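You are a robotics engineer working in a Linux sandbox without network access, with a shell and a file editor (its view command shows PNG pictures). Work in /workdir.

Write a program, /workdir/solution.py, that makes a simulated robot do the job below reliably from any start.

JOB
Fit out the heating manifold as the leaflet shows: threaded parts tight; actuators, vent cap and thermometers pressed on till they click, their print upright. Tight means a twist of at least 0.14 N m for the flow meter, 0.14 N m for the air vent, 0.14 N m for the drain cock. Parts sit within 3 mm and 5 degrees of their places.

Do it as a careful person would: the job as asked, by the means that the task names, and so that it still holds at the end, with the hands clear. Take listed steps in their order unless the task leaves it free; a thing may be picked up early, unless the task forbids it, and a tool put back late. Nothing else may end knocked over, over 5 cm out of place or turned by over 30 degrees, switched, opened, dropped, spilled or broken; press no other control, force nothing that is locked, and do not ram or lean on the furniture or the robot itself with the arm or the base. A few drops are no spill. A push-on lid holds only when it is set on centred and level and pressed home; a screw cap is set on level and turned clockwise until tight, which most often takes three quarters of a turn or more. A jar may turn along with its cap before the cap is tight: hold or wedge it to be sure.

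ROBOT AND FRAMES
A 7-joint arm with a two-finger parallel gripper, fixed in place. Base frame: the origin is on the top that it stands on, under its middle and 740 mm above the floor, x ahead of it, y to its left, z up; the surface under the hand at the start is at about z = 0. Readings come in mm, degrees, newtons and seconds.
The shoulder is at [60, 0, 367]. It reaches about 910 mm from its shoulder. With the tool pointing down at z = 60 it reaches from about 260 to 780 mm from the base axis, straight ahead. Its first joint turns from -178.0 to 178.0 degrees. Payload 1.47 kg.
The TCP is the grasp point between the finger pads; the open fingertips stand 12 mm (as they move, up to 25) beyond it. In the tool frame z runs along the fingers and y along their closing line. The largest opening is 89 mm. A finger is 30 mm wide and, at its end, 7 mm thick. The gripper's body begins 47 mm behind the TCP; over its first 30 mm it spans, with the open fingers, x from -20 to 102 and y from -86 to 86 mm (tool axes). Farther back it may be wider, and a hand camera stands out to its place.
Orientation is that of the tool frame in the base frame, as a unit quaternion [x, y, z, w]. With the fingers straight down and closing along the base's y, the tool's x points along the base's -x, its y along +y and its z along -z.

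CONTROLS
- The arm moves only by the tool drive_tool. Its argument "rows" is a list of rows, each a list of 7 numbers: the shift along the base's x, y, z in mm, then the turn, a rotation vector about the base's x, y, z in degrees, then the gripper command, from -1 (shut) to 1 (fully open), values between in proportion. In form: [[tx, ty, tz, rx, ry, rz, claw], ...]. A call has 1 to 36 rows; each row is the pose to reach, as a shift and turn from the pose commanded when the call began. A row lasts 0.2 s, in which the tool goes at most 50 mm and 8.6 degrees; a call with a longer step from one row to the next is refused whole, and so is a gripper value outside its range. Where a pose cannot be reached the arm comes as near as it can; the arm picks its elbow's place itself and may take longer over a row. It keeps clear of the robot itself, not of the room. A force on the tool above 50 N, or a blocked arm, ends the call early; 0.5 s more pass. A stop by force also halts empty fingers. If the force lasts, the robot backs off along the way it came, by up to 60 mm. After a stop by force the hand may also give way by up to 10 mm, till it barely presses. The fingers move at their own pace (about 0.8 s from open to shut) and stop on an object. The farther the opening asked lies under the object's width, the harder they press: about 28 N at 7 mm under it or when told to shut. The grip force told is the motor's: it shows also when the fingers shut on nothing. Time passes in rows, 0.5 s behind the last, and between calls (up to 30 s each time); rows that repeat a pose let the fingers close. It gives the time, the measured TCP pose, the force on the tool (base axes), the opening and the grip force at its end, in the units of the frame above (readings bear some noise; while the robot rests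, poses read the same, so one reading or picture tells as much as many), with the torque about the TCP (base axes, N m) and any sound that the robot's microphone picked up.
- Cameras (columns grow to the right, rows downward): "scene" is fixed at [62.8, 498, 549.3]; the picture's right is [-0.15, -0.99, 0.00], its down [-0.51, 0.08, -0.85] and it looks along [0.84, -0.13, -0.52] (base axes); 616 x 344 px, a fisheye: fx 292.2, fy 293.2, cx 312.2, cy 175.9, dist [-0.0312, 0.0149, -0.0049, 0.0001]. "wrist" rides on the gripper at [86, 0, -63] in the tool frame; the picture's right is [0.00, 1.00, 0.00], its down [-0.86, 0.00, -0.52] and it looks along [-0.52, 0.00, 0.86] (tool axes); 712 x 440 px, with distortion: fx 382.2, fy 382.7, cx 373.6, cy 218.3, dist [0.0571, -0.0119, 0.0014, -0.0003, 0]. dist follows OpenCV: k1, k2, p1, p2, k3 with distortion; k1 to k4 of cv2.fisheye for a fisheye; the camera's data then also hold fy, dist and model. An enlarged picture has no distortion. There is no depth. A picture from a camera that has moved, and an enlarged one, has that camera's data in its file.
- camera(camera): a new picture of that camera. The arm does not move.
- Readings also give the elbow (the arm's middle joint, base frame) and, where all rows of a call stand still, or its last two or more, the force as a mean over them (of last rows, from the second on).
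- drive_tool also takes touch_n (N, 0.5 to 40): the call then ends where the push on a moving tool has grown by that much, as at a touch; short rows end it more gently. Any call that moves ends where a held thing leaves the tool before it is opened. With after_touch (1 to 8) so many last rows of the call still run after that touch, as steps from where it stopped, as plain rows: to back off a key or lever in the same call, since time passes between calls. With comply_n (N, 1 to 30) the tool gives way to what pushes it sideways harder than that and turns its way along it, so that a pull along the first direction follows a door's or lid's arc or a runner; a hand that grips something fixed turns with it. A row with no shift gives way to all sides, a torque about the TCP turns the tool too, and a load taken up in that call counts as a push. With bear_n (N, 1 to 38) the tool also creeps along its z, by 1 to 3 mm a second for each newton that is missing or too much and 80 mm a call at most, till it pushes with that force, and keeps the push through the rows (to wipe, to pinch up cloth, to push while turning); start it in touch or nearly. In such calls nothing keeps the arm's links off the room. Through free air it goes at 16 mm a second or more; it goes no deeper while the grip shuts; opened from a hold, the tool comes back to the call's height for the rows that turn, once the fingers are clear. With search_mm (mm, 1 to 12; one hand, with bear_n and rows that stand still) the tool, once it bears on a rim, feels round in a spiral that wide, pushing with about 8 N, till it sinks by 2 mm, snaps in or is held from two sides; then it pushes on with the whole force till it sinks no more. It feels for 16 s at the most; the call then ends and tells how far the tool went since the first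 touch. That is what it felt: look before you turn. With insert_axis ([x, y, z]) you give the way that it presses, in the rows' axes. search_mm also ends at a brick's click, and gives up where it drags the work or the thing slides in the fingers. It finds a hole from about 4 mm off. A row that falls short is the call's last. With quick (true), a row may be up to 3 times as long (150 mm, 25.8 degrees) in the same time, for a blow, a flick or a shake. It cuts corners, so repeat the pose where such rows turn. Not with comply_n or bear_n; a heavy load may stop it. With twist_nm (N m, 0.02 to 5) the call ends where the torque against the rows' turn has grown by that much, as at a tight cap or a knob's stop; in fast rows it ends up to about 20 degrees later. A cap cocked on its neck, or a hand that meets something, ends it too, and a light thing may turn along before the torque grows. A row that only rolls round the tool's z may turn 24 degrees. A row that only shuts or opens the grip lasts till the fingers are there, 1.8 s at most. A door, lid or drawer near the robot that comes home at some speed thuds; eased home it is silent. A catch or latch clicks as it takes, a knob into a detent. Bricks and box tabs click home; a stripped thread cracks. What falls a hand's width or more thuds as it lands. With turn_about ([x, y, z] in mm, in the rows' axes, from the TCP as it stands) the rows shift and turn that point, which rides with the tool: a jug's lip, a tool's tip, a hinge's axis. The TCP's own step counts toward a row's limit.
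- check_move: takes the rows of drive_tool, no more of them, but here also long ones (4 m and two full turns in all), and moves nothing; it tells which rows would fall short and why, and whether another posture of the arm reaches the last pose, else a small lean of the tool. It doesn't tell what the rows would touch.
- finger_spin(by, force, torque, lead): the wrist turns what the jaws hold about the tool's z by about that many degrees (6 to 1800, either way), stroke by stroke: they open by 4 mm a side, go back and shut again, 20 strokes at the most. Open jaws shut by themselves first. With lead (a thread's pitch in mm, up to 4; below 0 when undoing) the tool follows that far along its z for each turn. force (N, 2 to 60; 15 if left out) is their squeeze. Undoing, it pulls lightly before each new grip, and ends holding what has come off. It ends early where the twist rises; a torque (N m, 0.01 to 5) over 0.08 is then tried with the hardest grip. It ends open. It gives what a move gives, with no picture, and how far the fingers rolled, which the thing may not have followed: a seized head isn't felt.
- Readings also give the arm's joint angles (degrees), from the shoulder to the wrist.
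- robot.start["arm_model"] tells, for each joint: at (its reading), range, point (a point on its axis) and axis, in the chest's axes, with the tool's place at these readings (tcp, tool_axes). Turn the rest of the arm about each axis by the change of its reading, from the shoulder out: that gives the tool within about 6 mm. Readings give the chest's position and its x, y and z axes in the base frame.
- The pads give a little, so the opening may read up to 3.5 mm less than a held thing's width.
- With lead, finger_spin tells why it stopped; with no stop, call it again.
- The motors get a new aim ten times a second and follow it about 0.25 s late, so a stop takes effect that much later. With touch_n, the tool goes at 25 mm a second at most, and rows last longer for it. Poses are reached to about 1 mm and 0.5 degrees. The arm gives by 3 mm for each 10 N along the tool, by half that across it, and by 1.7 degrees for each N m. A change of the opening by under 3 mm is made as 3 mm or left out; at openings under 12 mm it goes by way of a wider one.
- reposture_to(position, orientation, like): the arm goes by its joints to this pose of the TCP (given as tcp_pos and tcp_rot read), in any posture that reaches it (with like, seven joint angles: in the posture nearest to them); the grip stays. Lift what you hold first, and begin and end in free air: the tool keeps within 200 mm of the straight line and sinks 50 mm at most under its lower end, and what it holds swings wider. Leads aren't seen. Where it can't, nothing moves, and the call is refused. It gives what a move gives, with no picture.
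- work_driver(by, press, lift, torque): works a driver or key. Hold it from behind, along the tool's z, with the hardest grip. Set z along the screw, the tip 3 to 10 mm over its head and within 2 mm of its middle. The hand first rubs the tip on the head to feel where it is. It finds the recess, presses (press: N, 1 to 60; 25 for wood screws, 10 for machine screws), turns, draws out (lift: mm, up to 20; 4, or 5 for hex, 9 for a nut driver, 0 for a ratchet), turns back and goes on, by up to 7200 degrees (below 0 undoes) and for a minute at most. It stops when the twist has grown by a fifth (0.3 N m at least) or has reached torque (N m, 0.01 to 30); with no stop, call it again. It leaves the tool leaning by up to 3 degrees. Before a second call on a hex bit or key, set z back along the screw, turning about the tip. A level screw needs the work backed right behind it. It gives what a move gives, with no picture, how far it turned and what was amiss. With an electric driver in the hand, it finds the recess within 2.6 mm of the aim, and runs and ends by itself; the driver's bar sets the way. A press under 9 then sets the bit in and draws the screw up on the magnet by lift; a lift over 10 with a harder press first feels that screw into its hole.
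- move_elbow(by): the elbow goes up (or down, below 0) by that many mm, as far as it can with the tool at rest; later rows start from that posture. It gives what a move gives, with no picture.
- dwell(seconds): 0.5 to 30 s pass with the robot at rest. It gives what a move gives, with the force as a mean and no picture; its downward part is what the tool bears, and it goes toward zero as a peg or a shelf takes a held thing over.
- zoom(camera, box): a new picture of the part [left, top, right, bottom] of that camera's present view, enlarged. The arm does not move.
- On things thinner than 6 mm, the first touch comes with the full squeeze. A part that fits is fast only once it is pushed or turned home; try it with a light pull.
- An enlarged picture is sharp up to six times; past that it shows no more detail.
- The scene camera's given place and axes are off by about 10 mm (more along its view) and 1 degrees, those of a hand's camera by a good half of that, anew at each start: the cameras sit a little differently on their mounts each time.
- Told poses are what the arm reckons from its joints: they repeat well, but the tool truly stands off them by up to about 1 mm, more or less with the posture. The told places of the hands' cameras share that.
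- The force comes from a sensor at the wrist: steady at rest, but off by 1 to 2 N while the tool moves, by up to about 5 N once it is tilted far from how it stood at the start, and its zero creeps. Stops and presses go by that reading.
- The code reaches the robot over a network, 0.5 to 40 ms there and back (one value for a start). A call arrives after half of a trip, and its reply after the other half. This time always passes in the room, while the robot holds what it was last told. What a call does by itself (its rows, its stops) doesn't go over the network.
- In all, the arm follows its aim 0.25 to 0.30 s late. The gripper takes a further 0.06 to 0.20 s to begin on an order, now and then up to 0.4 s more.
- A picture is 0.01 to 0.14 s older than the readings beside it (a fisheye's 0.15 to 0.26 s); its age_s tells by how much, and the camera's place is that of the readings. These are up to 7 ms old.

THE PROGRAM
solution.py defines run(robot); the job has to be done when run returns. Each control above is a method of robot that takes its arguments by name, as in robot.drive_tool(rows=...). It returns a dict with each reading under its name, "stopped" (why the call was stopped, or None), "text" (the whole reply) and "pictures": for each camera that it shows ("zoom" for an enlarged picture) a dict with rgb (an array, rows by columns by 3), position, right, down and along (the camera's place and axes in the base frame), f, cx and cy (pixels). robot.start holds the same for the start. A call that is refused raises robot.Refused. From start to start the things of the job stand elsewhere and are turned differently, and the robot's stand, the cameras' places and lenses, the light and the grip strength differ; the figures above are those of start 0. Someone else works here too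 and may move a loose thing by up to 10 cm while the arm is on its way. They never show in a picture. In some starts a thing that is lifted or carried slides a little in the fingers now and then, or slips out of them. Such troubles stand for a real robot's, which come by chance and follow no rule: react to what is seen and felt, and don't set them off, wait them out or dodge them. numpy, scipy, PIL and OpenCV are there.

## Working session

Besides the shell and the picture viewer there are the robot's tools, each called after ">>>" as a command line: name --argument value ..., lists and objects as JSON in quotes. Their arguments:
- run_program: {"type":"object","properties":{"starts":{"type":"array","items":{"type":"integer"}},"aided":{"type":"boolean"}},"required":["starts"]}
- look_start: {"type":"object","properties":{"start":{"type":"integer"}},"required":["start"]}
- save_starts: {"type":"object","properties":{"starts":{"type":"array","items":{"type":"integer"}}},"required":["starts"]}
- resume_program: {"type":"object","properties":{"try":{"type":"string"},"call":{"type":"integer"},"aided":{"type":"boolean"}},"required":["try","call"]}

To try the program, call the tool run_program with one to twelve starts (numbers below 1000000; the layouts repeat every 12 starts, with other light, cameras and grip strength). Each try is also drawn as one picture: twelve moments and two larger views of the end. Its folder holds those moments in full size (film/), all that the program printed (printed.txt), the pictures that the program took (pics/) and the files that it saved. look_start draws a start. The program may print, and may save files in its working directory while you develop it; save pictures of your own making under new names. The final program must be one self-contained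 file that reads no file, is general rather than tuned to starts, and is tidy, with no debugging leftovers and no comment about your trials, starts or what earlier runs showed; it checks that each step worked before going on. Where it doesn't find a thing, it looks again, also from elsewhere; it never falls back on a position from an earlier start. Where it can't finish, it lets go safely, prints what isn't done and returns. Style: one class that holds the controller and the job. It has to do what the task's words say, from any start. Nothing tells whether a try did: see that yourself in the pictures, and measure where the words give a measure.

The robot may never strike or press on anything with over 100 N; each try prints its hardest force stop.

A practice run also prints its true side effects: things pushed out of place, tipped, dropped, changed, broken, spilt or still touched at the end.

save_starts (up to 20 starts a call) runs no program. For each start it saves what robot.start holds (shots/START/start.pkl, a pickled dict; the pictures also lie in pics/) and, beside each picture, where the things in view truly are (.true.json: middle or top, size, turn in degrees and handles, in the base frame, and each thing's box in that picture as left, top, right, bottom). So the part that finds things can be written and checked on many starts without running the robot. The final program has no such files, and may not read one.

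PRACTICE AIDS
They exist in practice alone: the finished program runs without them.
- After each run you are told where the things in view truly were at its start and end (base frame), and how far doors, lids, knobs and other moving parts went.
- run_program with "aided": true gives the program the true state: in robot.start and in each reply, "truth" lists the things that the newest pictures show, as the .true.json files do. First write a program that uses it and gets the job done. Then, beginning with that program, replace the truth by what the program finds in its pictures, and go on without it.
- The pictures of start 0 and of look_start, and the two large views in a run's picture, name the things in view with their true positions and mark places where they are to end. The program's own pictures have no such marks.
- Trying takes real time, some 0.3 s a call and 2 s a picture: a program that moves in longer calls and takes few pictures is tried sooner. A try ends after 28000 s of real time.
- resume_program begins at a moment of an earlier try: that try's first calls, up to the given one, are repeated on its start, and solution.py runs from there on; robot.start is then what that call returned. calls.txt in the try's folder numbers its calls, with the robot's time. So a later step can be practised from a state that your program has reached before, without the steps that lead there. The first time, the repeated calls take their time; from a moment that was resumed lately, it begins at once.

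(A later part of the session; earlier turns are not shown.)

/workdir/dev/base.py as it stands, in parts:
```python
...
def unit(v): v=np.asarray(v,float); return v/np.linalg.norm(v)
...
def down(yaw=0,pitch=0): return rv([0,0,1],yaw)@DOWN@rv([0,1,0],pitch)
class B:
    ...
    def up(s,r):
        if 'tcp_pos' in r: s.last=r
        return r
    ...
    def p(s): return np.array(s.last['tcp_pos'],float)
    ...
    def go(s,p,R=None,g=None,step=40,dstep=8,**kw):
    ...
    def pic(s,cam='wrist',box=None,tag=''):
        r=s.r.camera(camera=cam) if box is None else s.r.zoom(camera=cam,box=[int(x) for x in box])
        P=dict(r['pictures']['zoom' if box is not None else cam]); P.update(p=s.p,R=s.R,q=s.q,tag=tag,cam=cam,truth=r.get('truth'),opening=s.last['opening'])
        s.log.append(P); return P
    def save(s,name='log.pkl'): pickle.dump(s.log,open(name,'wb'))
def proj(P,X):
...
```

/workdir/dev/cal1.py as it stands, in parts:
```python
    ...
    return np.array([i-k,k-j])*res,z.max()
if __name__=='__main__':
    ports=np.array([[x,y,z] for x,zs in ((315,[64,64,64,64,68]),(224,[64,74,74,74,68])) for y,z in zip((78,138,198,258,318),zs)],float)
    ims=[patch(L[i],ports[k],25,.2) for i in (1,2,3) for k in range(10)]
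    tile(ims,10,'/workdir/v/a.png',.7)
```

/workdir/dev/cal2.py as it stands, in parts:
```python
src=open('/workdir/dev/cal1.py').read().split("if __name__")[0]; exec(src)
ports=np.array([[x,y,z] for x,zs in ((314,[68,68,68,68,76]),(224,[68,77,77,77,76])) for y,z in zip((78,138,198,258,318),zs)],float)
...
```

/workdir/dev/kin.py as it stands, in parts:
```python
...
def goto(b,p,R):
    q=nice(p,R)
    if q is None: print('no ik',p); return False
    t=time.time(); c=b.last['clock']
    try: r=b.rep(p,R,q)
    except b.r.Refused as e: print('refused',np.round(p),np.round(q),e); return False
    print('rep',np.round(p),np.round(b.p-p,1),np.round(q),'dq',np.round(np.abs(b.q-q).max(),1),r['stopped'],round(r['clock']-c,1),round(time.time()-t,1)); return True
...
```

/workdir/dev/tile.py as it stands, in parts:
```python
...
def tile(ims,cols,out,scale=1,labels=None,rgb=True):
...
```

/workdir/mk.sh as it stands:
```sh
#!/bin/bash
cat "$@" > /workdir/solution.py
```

>>> run_program --starts '[0,1,2,3,4,5,6,7,8,9,10,11]' --aided true

```text
start 0: the program crashed; ended at 1 s after 2 calls; force stops 0; side effects: none; picture: runs/008_start0/film.png
truly, at the start (base frame, mm): lock ring middle [566.0, 417.0, 7.0], turned -12.0 degrees; valve insert middle [329.0, 147.0, 15.0], turned 22.0 degrees; lock ring middle [320.0, 212.0, 7.0], turned -158.0 degrees; valve insert middle [291.0, -115.0, 15.0], turned 86.0 degrees; lock ring middle [672.0, 68.0, 7.0], turned 129.0 degrees; flow meter middle [467.0, 241.0, 11.0], turned 13.0 degrees; valve actuator middle [351.0, -157.0, 20.0], turned -147.0 degrees; flow meter middle [349.0, 351.0, 11.0], turned -56.0 degrees; flow meter middle [592.0, 62.0, 11.0], turned 97.0 degrees; valve actuator middle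 [325.0, -241.0, 20.0], turned -59.0 degrees; red thermometer middle [404.0, 37.0, 15.0], turned 21.0 degrees; blue thermometer middle [190.0, -308.0, 15.0], turned -145.0 degrees; air vent middle [549.0, 156.0, 17.0], turned -50.0 degrees; vent cap middle [382.0, 195.0, 7.0], turned -40.0 degrees; drain cock middle [436.0, 429.0, 14.0], turned 170.0 degrees; meter holder middle [651.0, 247.0, 6.0], turned -135.0 degrees
truly, at the end (base frame, mm): lock ring middle [566.0, 417.0, 7.0], turned -12.0 degrees; valve insert middle [329.0, 147.0, 15.0], turned 22.0 degrees; lock ring middle [320.0, 212.0, 7.0], turned -158.0 degrees; valve insert middle [291.0, -115.0, 15.0], turned 86.0 degrees; lock ring middle [672.0, 68.0, 7.0], turned 129.0 degrees; flow meter middle [467.0, 241.0, 11.0], turned 13.0 degrees; valve actuator middle [351.0, -157.0, 20.0], turned -147.0 degrees; flow meter middle [349.0, 351.0, 11.0], turned -56.0 degrees; flow meter middle [592.0, 62.0, 11.0], turned 97.0 degrees; valve actuator middle [325.0, -241.0, 20.0], turned -59.0 degrees; red thermometer middle [404.0, 37.0, 15.0], turned 21.0 degrees; blue thermometer middle [190.0, -308.0, 15.0], turned -145.0 degrees; air vent middle [549.0, 156.0, 17.0], turned -50.0 degrees; vent cap middle [382.0, 195.0, 7.0], turned -40.0 degrees; drain cock middle [436.0, 429.0, 14.0], turned 170.0 degrees
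Traceback (most recent call last):
  File "solution.py", line 97, in run
    b.rep(p,R,q); b.pic(tag='survey')
    ~~~~~^^^^^^^
  File "solution.py", line 35, in rep
    return s.up(s.r.reposture_to(position=[float(x) for x in p],orientation=[float(x) for x in Rot.from_matrix(R).as_quat()],**kw))
                ~~~~~~~~~~~~~~~~^^^^^^^^^^^^^^^^^^^^^^^^^^^^^^^^^^^^^^^^^^^^^^^^^^^^^^^^^^^^^^^^^^^^^^^^^^^^^^^^^^^^^^^^^^^^^^^^^^
Refused: it found no way there; nothing moved

start 1: the program crashed; ended at 15 s after 16 calls; force stops 0; side effects: none; picture: runs/008_start1/film.png
truly, at the start (base frame, mm): lock ring middle [660.0, 202.0, 7.0], turned -86.0 degrees; valve insert middle [107.0, -468.0, 15.0], turned 148.0 degrees; lock ring middle [575.0, 282.0, 7.0], turned -37.0 degrees; valve insert middle [155.0, -243.0, 15.0], turned -32.0 degrees; lock ring middle [287.0, 58.0, 7.0], turned -70.0 degrees; flow meter middle [442.0, 203.0, 11.0], turned 75.0 degrees; valve actuator middle [-127.0, -200.0, 20.0], turned 145.0 degrees; flow meter middle [289.0, 272.0, 11.0], turned -77.0 degrees; valve actuator middle [215.0, -389.0, 20.0], turned -78.0 degrees; flow meter middle [328.0, 219.0, 11.0], turned 60.0 degrees; valve actuator middle [256.0, -295.0, 20.0], turned -148.0 degrees; red thermometer middle [91.0, -372.0, 15.0], turned -91.0 degrees; blue thermometer middle [-124.0, -348.0, 15.0], turned -172.0 degrees; air vent middle [388.0, 84.0, 17.0], turned 152.0 degrees; vent cap middle [448.0, -52.0, 7.0], turned -167.0 degrees; drain cock middle [194.0, 238.0, 14.0], turned -169.0 degrees
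truly, at the end (base frame, mm): lock ring middle [660.0, 202.0, 7.0], turned -86.0 degrees; valve insert middle [107.0, -468.0, 15.0], turned 148.0 degrees; lock ring middle [575.0, 282.0, 7.0], turned -37.0 degrees; valve insert middle [155.0, -243.0, 15.0], turned -32.0 degrees; lock ring middle [287.0, 58.0, 7.0], turned -70.0 degrees; flow meter middle [442.0, 203.0, 11.0], turned 75.0 degrees; valve actuator middle [-127.0, -200.0, 20.0], turned 145.0 degrees; flow meter middle [289.0, 272.0, 11.0], turned -77.0 degrees; valve actuator middle [215.0, -389.0, 20.0], turned -78.0 degrees; flow meter middle [328.0, 219.0, 11.0], turned 60.0 degrees; valve actuator middle [256.0, -295.0, 20.0], turned -148.0 degrees; red thermometer middle [91.0, -372.0, 15.0], turned -91.0 degrees; blue thermometer middle [-124.0, -348.0, 15.0], turned -172.0 degrees; air vent middle [388.0, 84.0, 17.0], turned 152.0 degrees; drain cock middle [194.0, 238.0, 14.0], turned -169.0 degrees
Traceback (most recent call last):
  File "solution.py", line 97, in run
    b.rep(p,R,q); b.pic(tag='survey')
    ~~~~~^^^^^^^
  File "solution.py", line 35, in rep
    return s.up(s.r.reposture_to(position=[float(x) for x in p],orientation=[float(x) for x in Rot.from_matrix(R).as_quat()],**kw))
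                ~~~~~~~~~~~~~~~~^^^^^^^^^^^^^^^^^^^^^^^^^^^^^^^^^^^^^^^^^^^^^^^^^^^^^^^^^^^^^^^^^^^^^^^^^^^^^^^^^^^^^^^^^^^^^^^^^^
Refused: it found no way there; nothing moved

start 2: the program crashed; ended at 1 s after 2 calls; force stops 0; side effects: none; picture: runs/008_start2/film.png
truly, at the start (base frame, mm): lock ring middle [401.0, 488.0, 7.0], turned 137.0 degrees; valve insert middle [415.0, 118.0, 15.0], turned -84.0 degrees; lock ring middle [33.0, 383.0, 7.0], turned 162.0 degrees; lock ring middle [103.0, 636.0, 7.0], turned 112.0 degrees; valve insert middle [453.0, -194.0, 15.0], turned 26.0 degrees; flow meter middle [57.0, 258.0, 11.0], turned 82.0 degrees; valve actuator middle [336.0, 22.0, 20.0], turned -51.0 degrees; flow meter middle [106.0, 359.0, 11.0], turned -78.0 degrees; valve actuator middle [332.0, -150.0, 27.0], turned -114.0 degrees; flow meter middle [69.0, 447.0, 11.0], turned -31.0 degrees; valve actuator middle [411.0, -106.0, 20.0], turned -57.0 degrees; red thermometer middle [368.0, 171.0, 15.0], turned -73.0 degrees; blue thermometer middle [228.0, -250.0, 15.0], turned 27.0 degrees; air vent middle [289.0, 718.0, 17.0], turned 61.0 degrees; drain cock middle [410.0, 384.0, 14.0], turned -97.0 degrees; leaflet middle [561.0, 202.0, 133.0], turned -88.0 degrees
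truly, at the end (base frame, mm): lock ring middle [401.0, 488.0, 7.0], turned 137.0 degrees; valve insert middle [415.0, 118.0, 15.0], turned -84.0 degrees; lock ring middle [33.0, 383.0, 7.0], turned 162.0 degrees; lock ring middle [103.0, 636.0, 7.0], turned 112.0 degrees; valve insert middle [453.0, -194.0, 15.0], turned 26.0 degrees; flow meter middle [57.0, 258.0, 11.0], turned 82.0 degrees; valve actuator middle [336.0, 22.0, 20.0], turned -51.0 degrees; flow meter middle [106.0, 359.0, 11.0], turned -78.0 degrees; valve actuator middle [332.0, -150.0, 27.0], turned -114.0 degrees; flow meter middle [69.0, 447.0, 11.0], turned -31.0 degrees; valve actuator middle [411.0, -106.0, 20.0], turned -57.0 degrees; red thermometer middle [368.0, 171.0, 15.0], turned -73.0 degrees; blue thermometer middle [228.0, -250.0, 15.0], turned 27.0 degrees; air vent middle [289.0, 718.0, 17.0], turned 61.0 degrees; drain cock middle [410.0, 384.0, 14.0], turned -97.0 degrees; leaflet middle [561.0, 202.0, 133.0], turned -88.0 degrees
Traceback (most recent call last):
  File "solution.py", line 97, in run
    b.rep(p,R,q); b.pic(tag='survey')
    ~~~~~^^^^^^^
  File "solution.py", line 35, in rep
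    return s.up(s.r.reposture_to(position=[float(x) for x in p],orientation=[float(x) for x in Rot.from_matrix(R).as_quat()],**kw))
                ~~~~~~~~~~~~~~~~^^^^^^^^^^^^^^^^^^^^^^^^^^^^^^^^^^^^^^^^^^^^^^^^^^^^^^^^^^^^^^^^^^^^^^^^^^^^^^^^^^^^^^^^^^^^^^^^^^
Refused: it found no way there; nothing moved

start 3: the program crashed; ended at 1 s after 2 calls; force stops 0; side effects: none; picture: runs/008_start3/film.png
truly, at the start (base frame, mm): lock ring middle [259.0, 598.0, 7.0], turned 72.0 degrees; valve insert middle [501.0, -218.0, 15.0], turned 25.0 degrees; lock ring middle [438.0, 234.0, 7.0], turned 108.0 degrees; lock ring middle [78.0, 417.0, 7.0], turned 103.0 degrees; valve insert middle [421.0, -19.0, 15.0], turned -127.0 degrees; flow meter middle [414.0, 395.0, 11.0], turned 34.0 degrees; valve actuator middle [356.0, -145.0, 20.0], turned -174.0 degrees; flow meter middle [135.0, 606.0, 11.0], turned 60.0 degrees; valve actuator middle [389.0, 104.0, 20.0], turned -155.0 degrees; flow meter middle [261.0, 268.0, 11.0], turned -116.0 degrees; valve actuator middle [417.0, -235.0, 20.0], turned -118.0 degrees; blue thermometer middle [393.0, -357.0, 15.0], turned -64.0 degrees; air vent middle [2.0, 261.0, 17.0], turned 90.0 degrees; vent cap middle [490.0, 405.0, 7.0], turned -157.0 degrees; drain cock middle [115.0, 491.0, 14.0], turned -109.0 degrees; leaflet middle [574.0, 145.0, 133.0], turned -90.0 degrees
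truly, at the end (base frame, mm): lock ring middle [259.0, 598.0, 7.0], turned 72.0 degrees; valve insert middle [501.0, -218.0, 15.0], turned 25.0 degrees; lock ring middle [438.0, 234.0, 7.0], turned 108.0 degrees; lock ring middle [78.0, 417.0, 7.0], turned 103.0 degrees; valve insert middle [421.0, -19.0, 15.0], turned -127.0 degrees; flow meter middle [414.0, 395.0, 11.0], turned 34.0 degrees; valve actuator middle [356.0, -145.0, 20.0], turned -174.0 degrees; flow meter middle [135.0, 606.0, 11.0], turned 60.0 degrees; valve actuator middle [389.0, 104.0, 20.0], turned -155.0 degrees; flow meter middle [261.0, 268.0, 11.0], turned -116.0 degrees; valve actuator middle [417.0, -235.0, 20.0], turned -118.0 degrees; red thermometer middle [189.0, -395.0, 15.0], turned -168.0 degrees; blue thermometer middle [393.0, -357.0, 15.0], turned -64.0 degrees; air vent middle [2.0, 261.0, 17.0], turned 90.0 degrees; vent cap middle [490.0, 405.0, 7.0], turned -157.0 degrees; drain cock middle [115.0, 491.0, 14.0], turned -109.0 degrees
Traceback (most recent call last):
  File "solution.py", line 97, in run
    b.rep(p,R,q); b.pic(tag='survey')
    ~~~~~^^^^^^^
  File "solution.py", line 35, in rep
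    return s.up(s.r.reposture_to(position=[float(x) for x in p],orientation=[float(x) for x in Rot.from_matrix(R).as_quat()],**kw))
                ~~~~~~~~~~~~~~~~^^^^^^^^^^^^^^^^^^^^^^^^^^^^^^^^^^^^^^^^^^^^^^^^^^^^^^^^^^^^^^^^^^^^^^^^^^^^^^^^^^^^^^^^^^^^^^^^^^
Refused: it found no way there; nothing moved

start 4: the program crashed; ended at 1 s after 2 calls; force stops 0; side effects: none; picture: runs/008_start4/film.png
truly, at the start (base frame, mm): lock ring middle [374.0, 563.0, 7.0], turned 87.0 degrees; valve insert middle [215.0, -259.0, 15.0], turned -55.0 degrees; lock ring middle [161.0, 531.0, 7.0], turned -127.0 degrees; valve insert middle [408.0, -6.0, 15.0], turned -171.0 degrees; lock ring middle [285.0, 392.0, 7.0], turned -3.0 degrees; valve insert middle [517.0, -204.0, 15.0], turned 146.0 degrees; valve actuator middle [448.0, -125.0, 20.0], turned 14.0 degrees; flow meter middle [161.0, 618.0, 11.0], turned -92.0 degrees; valve actuator middle [141.0, -255.0, 20.0], turned -123.0 degrees; flow meter middle [383.0, 390.0, 11.0], turned 125.0 degrees; valve actuator middle [348.0, -211.0, 27.0], turned -95.0 degrees; red thermometer middle [376.0, 118.0, 15.0], turned -105.0 degrees; blue thermometer middle [335.0, -6.0, 15.0], turned 6.0 degrees; air vent middle [123.0, 369.0, 17.0], turned 121.0 degrees; vent cap middle [419.0, 668.0, 7.0], turned -50.0 degrees; drain cock middle [385.0, 218.0, 14.0], turned -69.0 degrees
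truly, at the end (base frame, mm): lock ring middle [374.0, 563.0, 7.0], turned 87.0 degrees; valve insert middle [215.0, -259.0, 15.0], turned -55.0 degrees; lock ring middle [161.0, 531.0, 7.0], turned -127.0 degrees; valve insert middle [408.0, -6.0, 15.0], turned -171.0 degrees; lock ring middle [285.0, 392.0, 7.0], turned -3.0 degrees; valve insert middle [517.0, -204.0, 15.0], turned 146.0 degrees; valve actuator middle [448.0, -125.0, 20.0], turned 14.0 degrees; flow meter middle [161.0, 618.0, 11.0], turned -92.0 degrees; valve actuator middle [141.0, -255.0, 20.0], turned -123.0 degrees; flow meter middle [383.0, 390.0, 11.0], turned 125.0 degrees; valve actuator middle [348.0, -211.0, 27.0], turned -95.0 degrees; red thermometer middle [376.0, 118.0, 15.0], turned -105.0 degrees; blue thermometer middle [335.0, -6.0, 15.0], turned 6.0 degrees; air vent middle [123.0, 369.0, 17.0], turned 121.0 degrees; vent cap middle [419.0, 668.0, 7.0], turned -50.0 degrees; drain cock middle [385.0, 218.0, 14.0], turned -69.0 degrees
Traceback (most recent call last):
  File "solution.py", line 97, in run
    b.rep(p,R,q); b.pic(tag='survey')
    ~~~~~^^^^^^^
  File "solution.py", line 35, in rep
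    return s.up(s.r.reposture_to(position=[float(x) for x in p],orientation=[float(x) for x in Rot.from_matrix(R).as_quat()],**kw))
                ~~~~~~~~~~~~~~~~^^^^^^^^^^^^^^^^^^^^^^^^^^^^^^^^^^^^^^^^^^^^^^^^^^^^^^^^^^^^^^^^^^^^^^^^^^^^^^^^^^^^^^^^^^^^^^^^^^
Refused: it found no way there; nothing moved

start 5: the program crashed; ended at 16 s after 16 calls; force stops 0; side effects: none; picture: runs/008_start5/film.png
truly, at the start (base frame, mm): lock ring middle [269.0, 282.0, 7.0], turned -160.0 degrees; valve insert middle [472.0, -24.0, 15.0], turned 9.0 degrees; lock ring middle [747.0, 136.0, 7.0], turned 47.0 degrees; valve insert middle [323.0, -263.0, 15.0], turned -137.0 degrees; valve insert middle [286.0, -354.0, 15.0], turned 116.0 degrees; flow meter middle [591.0, 319.0, 11.0], turned 139.0 degrees; valve actuator middle [312.0, -179.0, 20.0], turned -21.0 degrees; flow meter middle [613.0, 487.0, 11.0], turned 139.0 degrees; valve actuator middle [227.0, -242.0, 20.0], turned 48.0 degrees; flow meter middle [501.0, 270.0, 11.0], turned 47.0 degrees; valve actuator middle [150.0, -428.0, 20.0], turned -144.0 degrees; red thermometer middle [37.0, -252.0, 15.0], turned 98.0 degrees; blue thermometer middle [172.0, -314.0, 15.0], turned -55.0 degrees; air vent middle [483.0, 111.0, 17.0], turned 125.0 degrees; drain cock middle [432.0, 421.0, 14.0], turned -76.0 degrees; leaflet middle [559.0, -221.0, 133.0], turned -137.0 degrees
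truly, at the end (base frame, mm): lock ring middle [269.0, 282.0, 7.0], turned -160.0 degrees; valve insert middle [472.0, -24.0, 15.0], turned 9.0 degrees; lock ring middle [747.0, 136.0, 7.0], turned 47.0 degrees; valve insert middle [323.0, -263.0, 15.0], turned -137.0 degrees; valve insert middle [286.0, -354.0, 15.0], turned 116.0 degrees; flow meter middle [591.0, 319.0, 11.0], turned 139.0 degrees; valve actuator middle [312.0, -179.0, 20.0], turned -21.0 degrees; flow meter middle [613.0, 487.0, 11.0], turned 139.0 degrees; valve actuator middle [227.0, -242.0, 20.0], turned 48.0 degrees; flow meter middle [501.0, 270.0, 11.0], turned 47.0 degrees; valve actuator middle [150.0, -428.0, 20.0], turned -144.0 degrees; red thermometer middle [37.0, -252.0, 15.0], turned 98.0 degrees; blue thermometer middle [172.0, -314.0, 15.0], turned -55.0 degrees; air vent middle [483.0, 111.0, 17.0], turned 125.0 degrees; vent cap middle [529.0, 373.0, 7.0], turned 31.0 degrees; drain cock middle [432.0, 421.0, 14.0], turned -76.0 degrees
Traceback (most recent call last):
  File "solution.py", line 97, in run
    b.rep(p,R,q); b.pic(tag='survey')
    ~~~~~^^^^^^^
  File "solution.py", line 35, in rep
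    return s.up(s.r.reposture_to(position=[float(x) for x in p],orientation=[float(x) for x in Rot.from_matrix(R).as_quat()],**kw))
                ~~~~~~~~~~~~~~~~^^^^^^^^^^^^^^^^^^^^^^^^^^^^^^^^^^^^^^^^^^^^^^^^^^^^^^^^^^^^^^^^^^^^^^^^^^^^^^^^^^^^^^^^^^^^^^^^^^
Refused: it found no way there; nothing moved

start 6: the program crashed; ended at 1 s after 2 calls; force stops 0; side effects: none; picture: runs/008_start6/film.png
truly, at the start (base frame, mm): lock ring middle [29.0, 527.0, 7.0], turned 146.0 degrees; valve insert middle [405.0, 112.0, 15.0], turned -107.0 degrees; lock ring middle [344.0, 620.0, 7.0], turned 128.0 degrees; valve insert middle [399.0, -68.0, 15.0], turned -40.0 degrees; lock ring middle [171.0, 453.0, 7.0], turned -33.0 degrees; valve insert middle [414.0, 54.0, 15.0], turned 57.0 degrees; flow meter middle [372.0, 331.0, 11.0], turned 90.0 degrees; valve actuator middle [388.0, 194.0, 20.0], turned -142.0 degrees; flow meter middle [124.0, 239.0, 11.0], turned 104.0 degrees; valve actuator middle [121.0, -332.0, 20.0], turned 94.0 degrees; flow meter middle [283.0, 622.0, 11.0], turned 102.0 degrees; valve actuator middle [327.0, -246.0, 20.0], turned 0.0 degrees; red thermometer middle [333.0, -103.0, 15.0], turned 107.0 degrees; blue thermometer middle [28.0, -193.0, 15.0], turned 124.0 degrees; air vent middle [30.0, 329.0, 17.0], turned 162.0 degrees; drain cock middle [148.0, 358.0, 14.0], turned 85.0 degrees
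truly, at the end (base frame, mm): lock ring middle [29.0, 527.0, 7.0], turned 146.0 degrees; valve insert middle [405.0, 112.0, 15.0], turned -107.0 degrees; lock ring middle [344.0, 620.0, 7.0], turned 128.0 degrees; valve insert middle [399.0, -68.0, 15.0], turned -40.0 degrees; lock ring middle [171.0, 453.0, 7.0], turned -33.0 degrees; valve insert middle [414.0, 54.0, 15.0], turned 57.0 degrees; flow meter middle [372.0, 331.0, 11.0], turned 90.0 degrees; valve actuator middle [388.0, 194.0, 20.0], turned -142.0 degrees; flow meter middle [124.0, 239.0, 11.0], turned 104.0 degrees; valve actuator middle [121.0, -332.0, 20.0], turned 94.0 degrees; flow meter middle [283.0, 622.0, 11.0], turned 102.0 degrees; valve actuator middle [327.0, -246.0, 20.0], turned 0.0 degrees; red thermometer middle [333.0, -103.0, 15.0], turned 107.0 degrees; blue thermometer middle [28.0, -193.0, 15.0], turned 124.0 degrees; air vent middle [30.0, 329.0, 17.0], turned 162.0 degrees; drain cock middle [148.0, 358.0, 14.0], turned 85.0 degrees
Traceback (most recent call last):
  File "solution.py", line 97, in run
    b.rep(p,R,q); b.pic(tag='survey')
    ~~~~~^^^^^^^
  File "solution.py", line 35, in rep
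    return s.up(s.r.reposture_to(position=[float(x) for x in p],orientation=[float(x) for x in Rot.from_matrix(R).as_quat()],**kw))
                ~~~~~~~~~~~~~~~~^^^^^^^^^^^^^^^^^^^^^^^^^^^^^^^^^^^^^^^^^^^^^^^^^^^^^^^^^^^^^^^^^^^^^^^^^^^^^^^^^^^^^^^^^^^^^^^^^^
Refused: it found no way there; nothing moved

start 7: the program crashed; ended at 1 s after 2 calls; force stops 0; side effects: none; picture: runs/008_start7/film.png
truly, at the start (base frame, mm): lock ring middle [349.0, 271.0, 7.0], turned -166.0 degrees; valve insert middle [384.0, -117.0, 15.0], turned 134.0 degrees; lock ring middle [481.0, 516.0, 7.0], turned 6.0 degrees; valve insert middle [250.0, -324.0, 15.0], turned 31.0 degrees; valve insert middle [533.0, -203.0, 15.0], turned 35.0 degrees; flow meter middle [428.0, 336.0, 11.0], turned -100.0 degrees; valve actuator middle [385.0, -52.0, 20.0], turned 57.0 degrees; flow meter middle [453.0, 441.0, 11.0], turned -164.0 degrees; valve actuator middle [403.0, 129.0, 20.0], turned -126.0 degrees; flow meter middle [4.0, 337.0, 11.0], turned 66.0 degrees; red thermometer middle [383.0, -282.0, 15.0], turned -144.0 degrees; blue thermometer middle [407.0, -184.0, 15.0], turned -86.0 degrees; air vent middle [266.0, 316.0, 17.0], turned -128.0 degrees; vent cap middle [157.0, 571.0, 7.0], turned -9.0 degrees; drain cock middle [163.0, 480.0, 14.0], turned 148.0 degrees; meter holder middle [286.0, 435.0, 6.0], turned -90.0 degrees
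truly, at the end (base frame, mm): lock ring middle [349.0, 271.0, 7.0], turned -166.0 degrees; valve insert middle [384.0, -117.0, 15.0], turned 134.0 degrees; lock ring middle [481.0, 516.0, 7.0], turned 6.0 degrees; valve insert middle [250.0, -324.0, 15.0], turned 31.0 degrees; valve insert middle [533.0, -203.0, 15.0], turned 35.0 degrees; flow meter middle [428.0, 336.0, 11.0], turned -100.0 degrees; valve actuator middle [385.0, -52.0, 20.0], turned 57.0 degrees; flow meter middle [453.0, 441.0, 11.0], turned -164.0 degrees; valve actuator middle [403.0, 129.0, 20.0], turned -126.0 degrees; flow meter middle [4.0, 337.0, 11.0], turned 66.0 degrees; red thermometer middle [383.0, -282.0, 15.0], turned -144.0 degrees; blue thermometer middle [407.0, -184.0, 15.0], turned -86.0 degrees; air vent middle [266.0, 316.0, 17.0], turned -128.0 degrees; vent cap middle [157.0, 571.0, 7.0], turned -9.0 degrees; drain cock middle [163.0, 480.0, 14.0], turned 148.0 degrees; meter holder middle [286.0, 435.0, 6.0], turned -90.0 degrees
Traceback (most recent call last):
  File "solution.py", line 97, in run
    b.rep(p,R,q); b.pic(tag='survey')
    ~~~~~^^^^^^^
  File "solution.py", line 35, in rep
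    return s.up(s.r.reposture_to(position=[float(x) for x in p],orientation=[float(x) for x in Rot.from_matrix(R).as_quat()],**kw))
                ~~~~~~~~~~~~~~~~^^^^^^^^^^^^^^^^^^^^^^^^^^^^^^^^^^^^^^^^^^^^^^^^^^^^^^^^^^^^^^^^^^^^^^^^^^^^^^^^^^^^^^^^^^^^^^^^^^
Refused: it found no way there; nothing moved

start 8: the program crashed; ended at 1 s after 2 calls; force stops 0; side effects: none; picture: runs/008_start8/film.png
truly, at the start (base frame, mm): lock ring middle [130.0, 544.0, 7.0], turned 24.0 degrees; valve insert middle [219.0, 133.0, 15.0], turned 157.0 degrees; lock ring middle [180.0, 673.0, 7.0], turned 56.0 degrees; lock ring middle [340.0, 311.0, 7.0], turned -101.0 degrees; valve insert middle [411.0, -145.0, 15.0], turned -16.0 degrees; flow meter middle [340.0, 438.0, 11.0], turned -101.0 degrees; valve actuator middle [350.0, -60.0, 20.0], turned 45.0 degrees; flow meter middle [126.0, 330.0, 11.0], turned -91.0 degrees; valve actuator middle [282.0, -94.0, 20.0], turned -82.0 degrees; flow meter middle [358.0, 215.0, 11.0], turned 134.0 degrees; valve actuator middle [375.0, -230.0, 20.0], turned 93.0 degrees; red thermometer middle [325.0, 120.0, 15.0], turned -154.0 degrees; blue thermometer middle [280.0, -252.0, 15.0], turned 19.0 degrees; air vent middle [66.0, 580.0, 17.0], turned -92.0 degrees; vent cap middle [68.0, 270.0, 7.0], turned -161.0 degrees; drain cock middle [-33.0, 412.0, 14.0], turned 9.0 degrees
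truly, at the end (base frame, mm): lock ring middle [130.0, 544.0, 7.0], turned 24.0 degrees; valve insert middle [219.0, 133.0, 15.0], turned 157.0 degrees; lock ring middle [180.0, 673.0, 7.0], turned 56.0 degrees; lock ring middle [340.0, 311.0, 7.0], turned -101.0 degrees; valve insert middle [411.0, -145.0, 15.0], turned -16.0 degrees; flow meter middle [340.0, 438.0, 11.0], turned -101.0 degrees; valve actuator middle [350.0, -60.0, 20.0], turned 45.0 degrees; flow meter middle [126.0, 330.0, 11.0], turned -91.0 degrees; valve actuator middle [282.0, -94.0, 20.0], turned -82.0 degrees; flow meter middle [358.0, 215.0, 11.0], turned 134.0 degrees; valve actuator middle [375.0, -230.0, 20.0], turned 93.0 degrees; red thermometer middle [325.0, 120.0, 15.0], turned -154.0 degrees; blue thermometer middle [280.0, -252.0, 15.0], turned 19.0 degrees; air vent middle [66.0, 580.0, 17.0], turned -92.0 degrees; vent cap middle [68.0, 270.0, 7.0], turned -161.0 degrees; drain cock middle [-33.0, 412.0, 14.0], turned 9.0 degrees
Traceback (most recent call last):
  File "solution.py", line 97, in run
    b.rep(p,R,q); b.pic(tag='survey')
    ~~~~~^^^^^^^
  File "solution.py", line 35, in rep
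    return s.up(s.r.reposture_to(position=[float(x) for x in p],orientation=[float(x) for x in Rot.from_matrix(R).as_quat()],**kw))
                ~~~~~~~~~~~~~~~~^^^^^^^^^^^^^^^^^^^^^^^^^^^^^^^^^^^^^^^^^^^^^^^^^^^^^^^^^^^^^^^^^^^^^^^^^^^^^^^^^^^^^^^^^^^^^^^^^^
Refused: it found no way there; nothing moved

start 9: the program crashed; ended at 1 s after 2 calls; force stops 0; side effects: none; picture: runs/008_start9/film.png
truly, at the start (base frame, mm): lock ring middle [283.0, 683.0, 7.0], turned 89.0 degrees; valve insert middle [349.0, 237.0, 15.0], turned -59.0 degrees; valve insert middle [412.0, -74.0, 15.0], turned 61.0 degrees; lock ring middle [12.0, 463.0, 7.0], turned 40.0 degrees; valve insert middle [14.0, -155.0, 15.0], turned -60.0 degrees; flow meter middle [8.0, 407.0, 11.0], turned 7.0 degrees; valve actuator middle [307.0, -242.0, 20.0], turned 120.0 degrees; flow meter middle [173.0, 671.0, 11.0], turned 23.0 degrees; valve actuator middle [395.0, -135.0, 20.0], turned -168.0 degrees; flow meter middle [407.0, 375.0, 11.0], turned 88.0 degrees; valve actuator middle [212.0, -268.0, 20.0], turned -146.0 degrees; red thermometer middle [334.0, -14.0, 15.0], turned 149.0 degrees; blue thermometer middle [318.0, -119.0, 15.0], turned -37.0 degrees; air vent middle [422.0, 466.0, 17.0], turned 94.0 degrees; vent cap middle [283.0, 727.0, 7.0], turned -33.0 degrees; drain cock middle [38.0, 544.0, 14.0], turned 131.0 degrees
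truly, at the end (base frame, mm): lock ring middle [283.0, 683.0, 7.0], turned 89.0 degrees; valve insert middle [349.0, 237.0, 15.0], turned -59.0 degrees; lock ring middle [387.0, 659.0, 7.0], turned 5.0 degrees; valve insert middle [412.0, -74.0, 15.0], turned 61.0 degrees; lock ring middle [12.0, 463.0, 7.0], turned 40.0 degrees; valve insert middle [14.0, -155.0, 15.0], turned -60.0 degrees; flow meter middle [8.0, 407.0, 11.0], turned 7.0 degrees; valve actuator middle [307.0, -242.0, 20.0], turned 120.0 degrees; flow meter middle [173.0, 671.0, 11.0], turned 23.0 degrees; valve actuator middle [395.0, -135.0, 20.0], turned -168.0 degrees; flow meter middle [407.0, 375.0, 11.0], turned 88.0 degrees; valve actuator middle [212.0, -268.0, 20.0], turned -146.0 degrees; red thermometer middle [334.0, -14.0, 15.0], turned 149.0 degrees; blue thermometer middle [318.0, -119.0, 15.0], turned -37.0 degrees; air vent middle [422.0, 466.0, 17.0], turned 94.0 degrees; vent cap middle [283.0, 727.0, 7.0], turned -33.0 degrees
Traceback (most recent call last):
  File "solution.py", line 97, in run
    b.rep(p,R,q); b.pic(tag='survey')
    ~~~~~^^^^^^^
  File "solution.py", line 35, in rep
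    return s.up(s.r.reposture_to(position=[float(x) for x in p],orientation=[float(x) for x in Rot.from_matrix(R).as_quat()],**kw))
                ~~~~~~~~~~~~~~~~^^^^^^^^^^^^^^^^^^^^^^^^^^^^^^^^^^^^^^^^^^^^^^^^^^^^^^^^^^^^^^^^^^^^^^^^^^^^^^^^^^^^^^^^^^^^^^^^^^
Refused: it found no way there; nothing moved

start 10: the program crashed; ended at 16 s after 16 calls; force stops 0; side effects: none; picture: runs/008_start10/film.png
truly, at the start (base frame, mm): lock ring middle [268.0, 257.0, 7.0], turned 64.0 degrees; lock ring middle [125.0, 395.0, 7.0], turned 132.0 degrees; valve insert middle [387.0, -299.0, 15.0], turned 157.0 degrees; lock ring middle [35.0, 416.0, 7.0], turned 116.0 degrees; valve insert middle [113.0, -314.0, 15.0], turned -160.0 degrees; flow meter middle [347.0, 602.0, 11.0], turned -115.0 degrees; valve actuator middle [498.0, -189.0, 20.0], turned -53.0 degrees; flow meter middle [192.0, 569.0, 11.0], turned -119.0 degrees; valve actuator middle [333.0, -186.0, 20.0], turned 45.0 degrees; flow meter middle [377.0, 134.0, 11.0], turned -22.0 degrees; valve actuator middle [359.0, -79.0, 20.0], turned 57.0 degrees; red thermometer middle [405.0, -177.0, 15.0], turned -82.0 degrees; blue thermometer middle [322.0, -303.0, 15.0], turned 8.0 degrees; air vent middle [450.0, 390.0, 17.0], turned 3.0 degrees; drain cock middle [187.0, 461.0, 14.0], turned -39.0 degrees; leaflet middle [542.0, 90.0, 133.0], turned -89.0 degrees
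truly, at the end (base frame, mm): lock ring middle [268.0, 257.0, 7.0], turned 64.0 degrees; valve insert middle [283.0, 75.0, 15.0], turned 126.0 degrees; lock ring middle [125.0, 395.0, 7.0], turned 132.0 degrees; valve insert middle [387.0, -299.0, 15.0], turned 157.0 degrees; lock ring middle [35.0, 416.0, 7.0], turned 116.0 degrees; valve insert middle [113.0, -314.0, 15.0], turned -160.0 degrees; flow meter middle [347.0, 602.0, 11.0], turned -115.0 degrees; valve actuator middle [498.0, -189.0, 20.0], turned -53.0 degrees; flow meter middle [192.0, 569.0, 11.0], turned -119.0 degrees; valve actuator middle [333.0, -186.0, 20.0], turned 45.0 degrees; flow meter middle [377.0, 134.0, 11.0], turned -22.0 degrees; valve actuator middle [359.0, -79.0, 20.0], turned 57.0 degrees; red thermometer middle [405.0, -177.0, 15.0], turned -82.0 degrees; blue thermometer middle [322.0, -303.0, 15.0], turned 8.0 degrees; air vent middle [450.0, 390.0, 17.0], turned 3.0 degrees; vent cap middle [96.0, 305.0, 7.0], turned 19.0 degrees
Traceback (most recent call last):
  File "solution.py", line 97, in run
    b.rep(p,R,q); b.pic(tag='survey')
    ~~~~~^^^^^^^
  File "solution.py", line 35, in rep
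    return s.up(s.r.reposture_to(position=[float(x) for x in p],orientation=[float(x) for x in Rot.from_matrix(R).as_quat()],**kw))
                ~~~~~~~~~~~~~~~~^^^^^^^^^^^^^^^^^^^^^^^^^^^^^^^^^^^^^^^^^^^^^^^^^^^^^^^^^^^^^^^^^^^^^^^^^^^^^^^^^^^^^^^^^^^^^^^^^^
Refused: it found no way there; nothing moved

start 11: the program crashed; ended at 2 s after 2 calls; force stops 0; side effects: none; picture: runs/008_start11/film.png
truly, at the start (base frame, mm): lock ring middle [177.0, 496.0, 7.0], turned 39.0 degrees; valve insert middle [349.0, 241.0, 15.0], turned 70.0 degrees; lock ring middle [231.0, 699.0, 7.0], turned -74.0 degrees; valve insert middle [280.0, 31.0, 15.0], turned 87.0 degrees; lock ring middle [132.0, 430.0, 7.0], turned 149.0 degrees; valve insert middle [178.0, -273.0, 15.0], turned -117.0 degrees; flow meter middle [31.0, 377.0, 11.0], turned 8.0 degrees; valve actuator middle [499.0, -115.0, 20.0], turned 79.0 degrees; flow meter middle [416.0, 366.0, 11.0], turned 3.0 degrees; valve actuator middle [278.0, -263.0, 20.0], turned 116.0 degrees; flow meter middle [96.0, 678.0, 11.0], turned -42.0 degrees; valve actuator middle [348.0, -137.0, 20.0], turned -63.0 degrees; red thermometer middle [109.0, -228.0, 15.0], turned -154.0 degrees; blue thermometer middle [357.0, 20.0, 15.0], turned -147.0 degrees; air vent middle [420.0, 473.0, 17.0], turned 1.0 degrees; vent cap middle [59.0, 514.0, 7.0], turned -28.0 degrees
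truly, at the end (base frame, mm): lock ring middle [177.0, 496.0, 7.0], turned 39.0 degrees; valve insert middle [349.0, 241.0, 15.0], turned 70.0 degrees; lock ring middle [231.0, 699.0, 7.0], turned -74.0 degrees; valve insert middle [280.0, 31.0, 15.0], turned 87.0 degrees; lock ring middle [132.0, 430.0, 7.0], turned 149.0 degrees; valve insert middle [178.0, -273.0, 15.0], turned -117.0 degrees; flow meter middle [31.0, 377.0, 11.0], turned 8.0 degrees; valve actuator middle [499.0, -115.0, 20.0], turned 79.0 degrees; flow meter middle [416.0, 366.0, 11.0], turned 3.0 degrees; valve actuator middle [278.0, -263.0, 20.0], turned 116.0 degrees; flow meter middle [96.0, 678.0, 11.0], turned -42.0 degrees; valve actuator middle [348.0, -137.0, 20.0], turned -63.0 degrees; red thermometer middle [109.0, -228.0, 15.0], turned -154.0 degrees; blue thermometer middle [357.0, 20.0, 15.0], turned -147.0 degrees; air vent middle [420.0, 473.0, 17.0], turned 1.0 degrees; vent cap middle [59.0, 514.0, 7.0], turned -28.0 degrees
Traceback (most recent call last):
  File "solution.py", line 97, in run
    b.rep(p,R,q); b.pic(tag='survey')
    ~~~~~^^^^^^^
  File "solution.py", line 35, in rep
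    return s.up(s.r.reposture_to(position=[float(x) for x in p],orientation=[float(x) for x in Rot.from_matrix(R).as_quat()],**kw))
                ~~~~~~~~~~~~~~~~^^^^^^^^^^^^^^^^^^^^^^^^^^^^^^^^^^^^^^^^^^^^^^^^^^^^^^^^^^^^^^^^^^^^^^^^^^^^^^^^^^^^^^^^^^^^^^^^^^
Refused: it found no way there; nothing moved
```

```bash
ls /workdir/runs
```

```text
002_start1
003_start11
004_start11
005_start11
006_start11
007_start11
008_start0
008_start1
008_start10
008_start11
008_start2
008_start3
008_start4
008_start5
008_start6
008_start7
008_start8
008_start9
```

```bash
cd /workdir
cat > dev/mos.py <<'E'
exec(open('/workdir/dev/cal1.py').read().split("if __name__")[0])
import glob,json
def load(f):
    P={k:(np.array(v) if isinstance(v,list) else v) for k,v in json.load(open(f[:-4]+'.json')).items()}; P['rgb']=cv2.imread(f)[:,:,::-1].copy(); return P
def mosaic(V,z=0,res=2,x=(-400,900),y=(-700,950)):
    X,Y=np.meshgrid(np.arange(x[1],x[0],-res),np.arange(y[1],y[0],-res),indexing='ij'); pts=np.c_[X.ravel(),Y.ravel(),np.full(X.size,z)]
    out=np.zeros(X.shape+(3,),'u1'); best=np.full(X.shape,1e9)
    for P in V:
        u=proj(P,pts).astype('f4').reshape(*X.shape,2); d=pts-P['position']; cs=(d@P['along']/np.linalg.norm(d,axis=1)).reshape(X.shape)
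        ok=(cs>.6)&(u[...,0]>0)&(u[...,0]<711)&(u[...,1]>0)&(u[...,1]<439)&~((u[...,1]>270)&(abs(u[...,0]-358)<75))
        c=np.where(ok,1-cs,1e9); m=c<best; best[m]=c[m]; out[m]=cv2.remap(P['rgb'],u[...,0],u[...,1],1)[m]
    for v in range(x[0],x[1]+1,100): k=min(len(out)-1,(x[1]-v)//res); out[k,::6]=(0,255,255); cv2.putText(out,str(v),(2,k-2),0,.4,(255,255,255))
    for v in range(y[0],y[1]+1,100): k=min(out.shape[1]-1,(y[1]-v)//res); out[::6,k]=(0,255,255); cv2.putText(out,str(v),(k+2,len(out)-4),0,.4,(255,255,255))
    return out
if __name__=='__main__':
    tile([mosaic([load(f) for f in sorted(glob.glob(f'/workdir/runs/008_start{s}/pics/*wrist.png'))[1:]]) for s in (1,10)],2,'/workdir/v/a.png',1)
E
python3 dev/mos.py
cat > dev/t.py <<'E'
exec(open('/workdir/dev/base.py').read())
np.set_printoptions(precision=0,suppress=True,linewidth=200)
def ray(s,u):
    P=pickle.load(open(f'/workdir/shots/{s}/start.pkl','rb'))['pictures']['scene']; u=np.array(u)*344/440
    x=cv2.fisheye.undistortPoints(np.array([[u]],float),np.array([[P['f'],0,P['cx']],[0,P['fy'],P['cy']],[0,0,1]]),P['dist'])[0,0]
    return P['position'],unit(x[0]*P['right']+x[1]*P['down']+P['along'])
def onz(s,u,z): o,d=ray(s,u); return o+d*(z-o[2])/d[2]
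def tri(obs):
    A=np.zeros((3,3));b=np.zeros(3)
    for s,u in obs:
        o,d=ray(s,u);M=np.eye(3)-np.outer(d,d);A+=M;b+=M@o
    return np.linalg.solve(A,b)
print('mast foot',[onz(s,u,103) for s,u in ((1,(231,362)),(2,(188,101)),(3,(497,125)),(5,(210,349)),(8,(493,280)),(10,(273,68)))])
print('base',[onz(s,u,103) for s,u in ((1,(312,408)),(3,(380,115)),(5,(297,400)),(8,(385,203)),(9,(477,325)))])
print('plate 9',[onz(9,u,100) for u in ((383,316),(475,355),(535,288))],'3',[onz(3,u,100) for u in ((316,88),(440,187),(524,140))],'8',[onz(8,u,100) for u in ((330,305),(522,303),(490,163))])
print('head',tri([(7,(308,118)),(9,(484,14)),(1,(182,12))]),'neck',tri([(7,(300,172)),(9,(471,58)),(1,(168,74)),(5,(168,22))]))
E
python3 dev/t.py
```

```text
mast foot [array([-119.,  142.,  103.]), array([-78., 182., 103.]), array([-93., 184., 103.]), array([-123.,  161.,  103.]), array([-104.,  167.,  103.]), array([-83., 160., 103.])]
base [array([ 44., -29., 103.]), array([ 67.,  26., 103.]), array([ 43., -21., 103.]), array([ 56., -12., 103.]), array([ 74.,   6., 103.])]
plate 9 [array([-130., -116.,  100.]), array([126., -84., 100.]), array([125., 256., 100.])] 3 [array([ 111., -148.,  100.]), array([101., 230., 100.]), array([-107.,  242.,  100.])] 8 [array([137., 199., 100.]), array([-142.,  210.,  100.]), array([-166., -136.,  100.])]
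head [-82. 186. 830.] neck [-119.  191.  721.]
```

View /workdir/v/a.png

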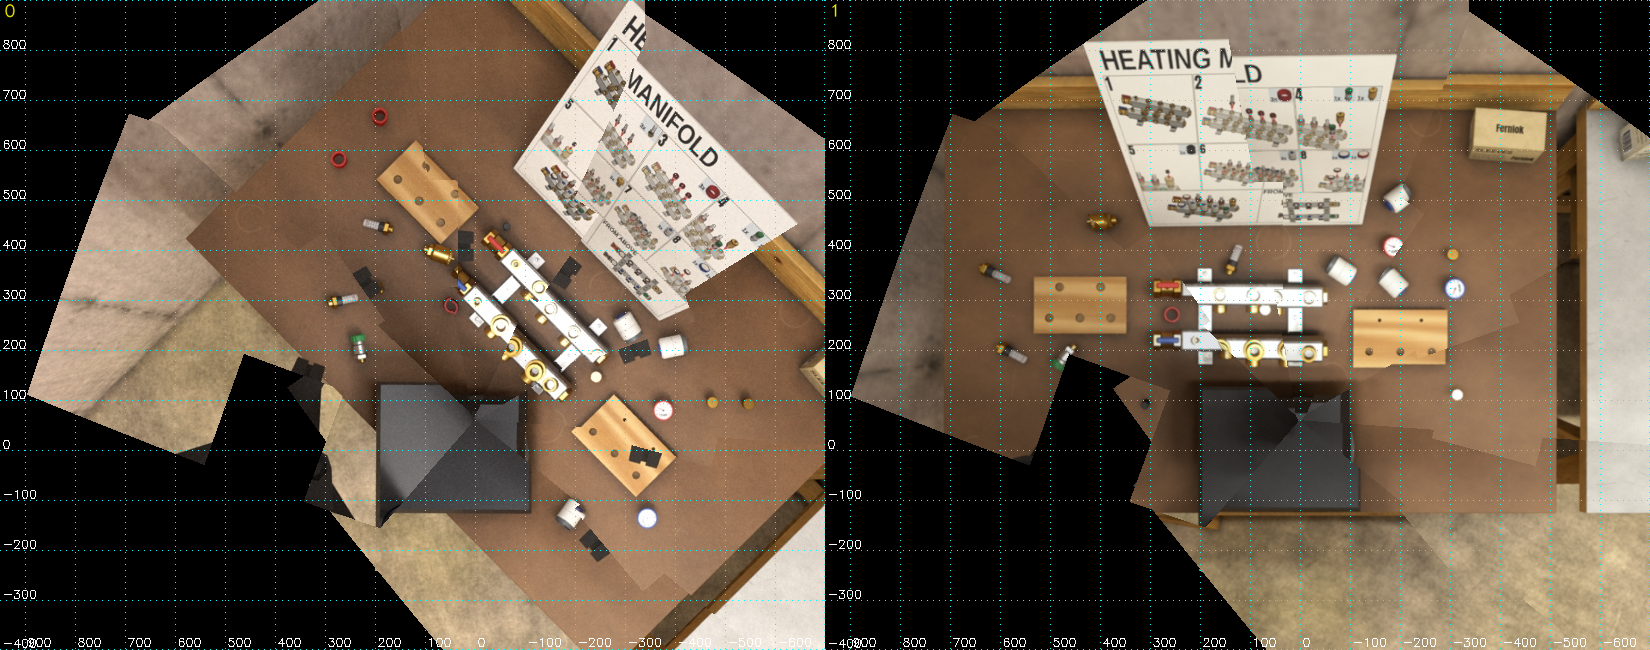

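```bash
cd /workdir
cat > dev/e1.py <<'E'
def run(robot):
    b=B(robot)
    b.go(b.p+[0,0,430-b.p[2]],g=1)
    P=robot.start['pictures']['scene']; a=P['along']; z=-P['down']; X=P['position']+a*270+z*60
    goto(b,[400,400,470],down(45,0))
    for name,x in (('x-',a),('y',np.cross(a,z))):
        R=np.c_[x,np.cross(z,x),z]; R=Rot.from_matrix(R).as_matrix()
        goto(b,X,R)
        for g in (1,-.1,-.6):
            b.go(b.p,g=g); b.up(robot.dwell(seconds=1))
            u=proj(P,b.p-b.R[:,2]*60)[0]; u=np.clip(u,140,[476,204]); b.pic('scene',[u[0]-140,u[1]-140,u[0]+140,u[1]+140],name)
            if name=='y': break
    b.pic('scene')
    goto(b,[400,300,470],down(45,0))
    c=P['position']; p=np.array([420,200,500.]); zc=unit(c-p); x=unit(np.cross([0,0,1],zc)); 
    b.save()
E
./mk.sh dev/base.py dev/kin.py dev/e1.py
```

```text
(no output)
```

>>> run_program --starts '[11]' --aided true

```text
start 11: the program ran to its end; ended at 22 s after 18 calls; force stops 0; side effects: none; picture: runs/009_start11/film.png
truly, at the start (base frame, mm): lock ring middle [177.0, 496.0, 7.0], turned 39.0 degrees; valve insert middle [349.0, 241.0, 15.0], turned 70.0 degrees; lock ring middle [231.0, 699.0, 7.0], turned -74.0 degrees; valve insert middle [280.0, 31.0, 15.0], turned 87.0 degrees; lock ring middle [132.0, 430.0, 7.0], turned 149.0 degrees; valve insert middle [178.0, -273.0, 15.0], turned -117.0 degrees; flow meter middle [31.0, 377.0, 11.0], turned 8.0 degrees; valve actuator middle [499.0, -115.0, 20.0], turned 79.0 degrees; flow meter middle [416.0, 366.0, 11.0], turned 3.0 degrees; valve actuator middle [278.0, -263.0, 20.0], turned 116.0 degrees; flow meter middle [96.0, 678.0, 11.0], turned -42.0 degrees; valve actuator middle [348.0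, -137.0, 20.0], turned -63.0 degrees; red thermometer middle [109.0, -228.0, 15.0], turned -154.0 degrees; blue thermometer middle [357.0, 20.0, 15.0], turned -147.0 degrees; air vent middle [420.0, 473.0, 17.0], turned 1.0 degrees; vent cap middle [59.0, 514.0, 7.0], turned -28.0 degrees
truly, at the end (base frame, mm): lock ring middle [177.0, 496.0, 7.0], turned 39.0 degrees; valve insert middle [349.0, 241.0, 15.0], turned 70.0 degrees; lock ring middle [231.0, 699.0, 7.0], turned -74.0 degrees; valve insert middle [280.0, 31.0, 15.0], turned 87.0 degrees; lock ring middle [132.0, 430.0, 7.0], turned 149.0 degrees; valve insert middle [178.0, -273.0, 15.0], turned -117.0 degrees; flow meter middle [31.0, 377.0, 11.0], turned 8.0 degrees; valve actuator middle [499.0, -115.0, 20.0], turned 79.0 degrees; flow meter middle [416.0, 366.0, 11.0], turned 3.0 degrees; valve actuator middle [278.0, -263.0, 20.0], turned 116.0 degrees; flow meter middle [96.0, 678.0, 11.0], turned -42.0 degrees; valve actuator middle [348.0, -137.0, 20.0], turned -63.0 degrees; red thermometer middle [109.0, -228.0, 15.0], turned -154.0 degrees; blue thermometer middle [357.0, 20.0, 15.0], turned -147.0 degrees; air vent middle [420.0, 473.0, 17.0], turned 1.0 degrees; vent cap middle [59.0, 514.0, 7.0], turned -28.0 degrees
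rep [400 400 470] [ 0.4 -0.2  0.4] [  18.   13.   38.   80.   -8.   89. -170.] dq 1.0 None 2.5 1.1
refused [394. 436. 493.] [  88.   26.  -10.  109. -101.  112.  -50.] it found no way there; nothing moved
refused [394. 436. 493.] [  88.   26.  -10.  109. -101.  112. -140.] it found no way there; nothing moved
rep [400 300 470] [ 0.2 -0.3 -0.1] [-23.  -9.  59.  98.   8.  87. 170.] dq 1.2 None 7.5 2.7
```

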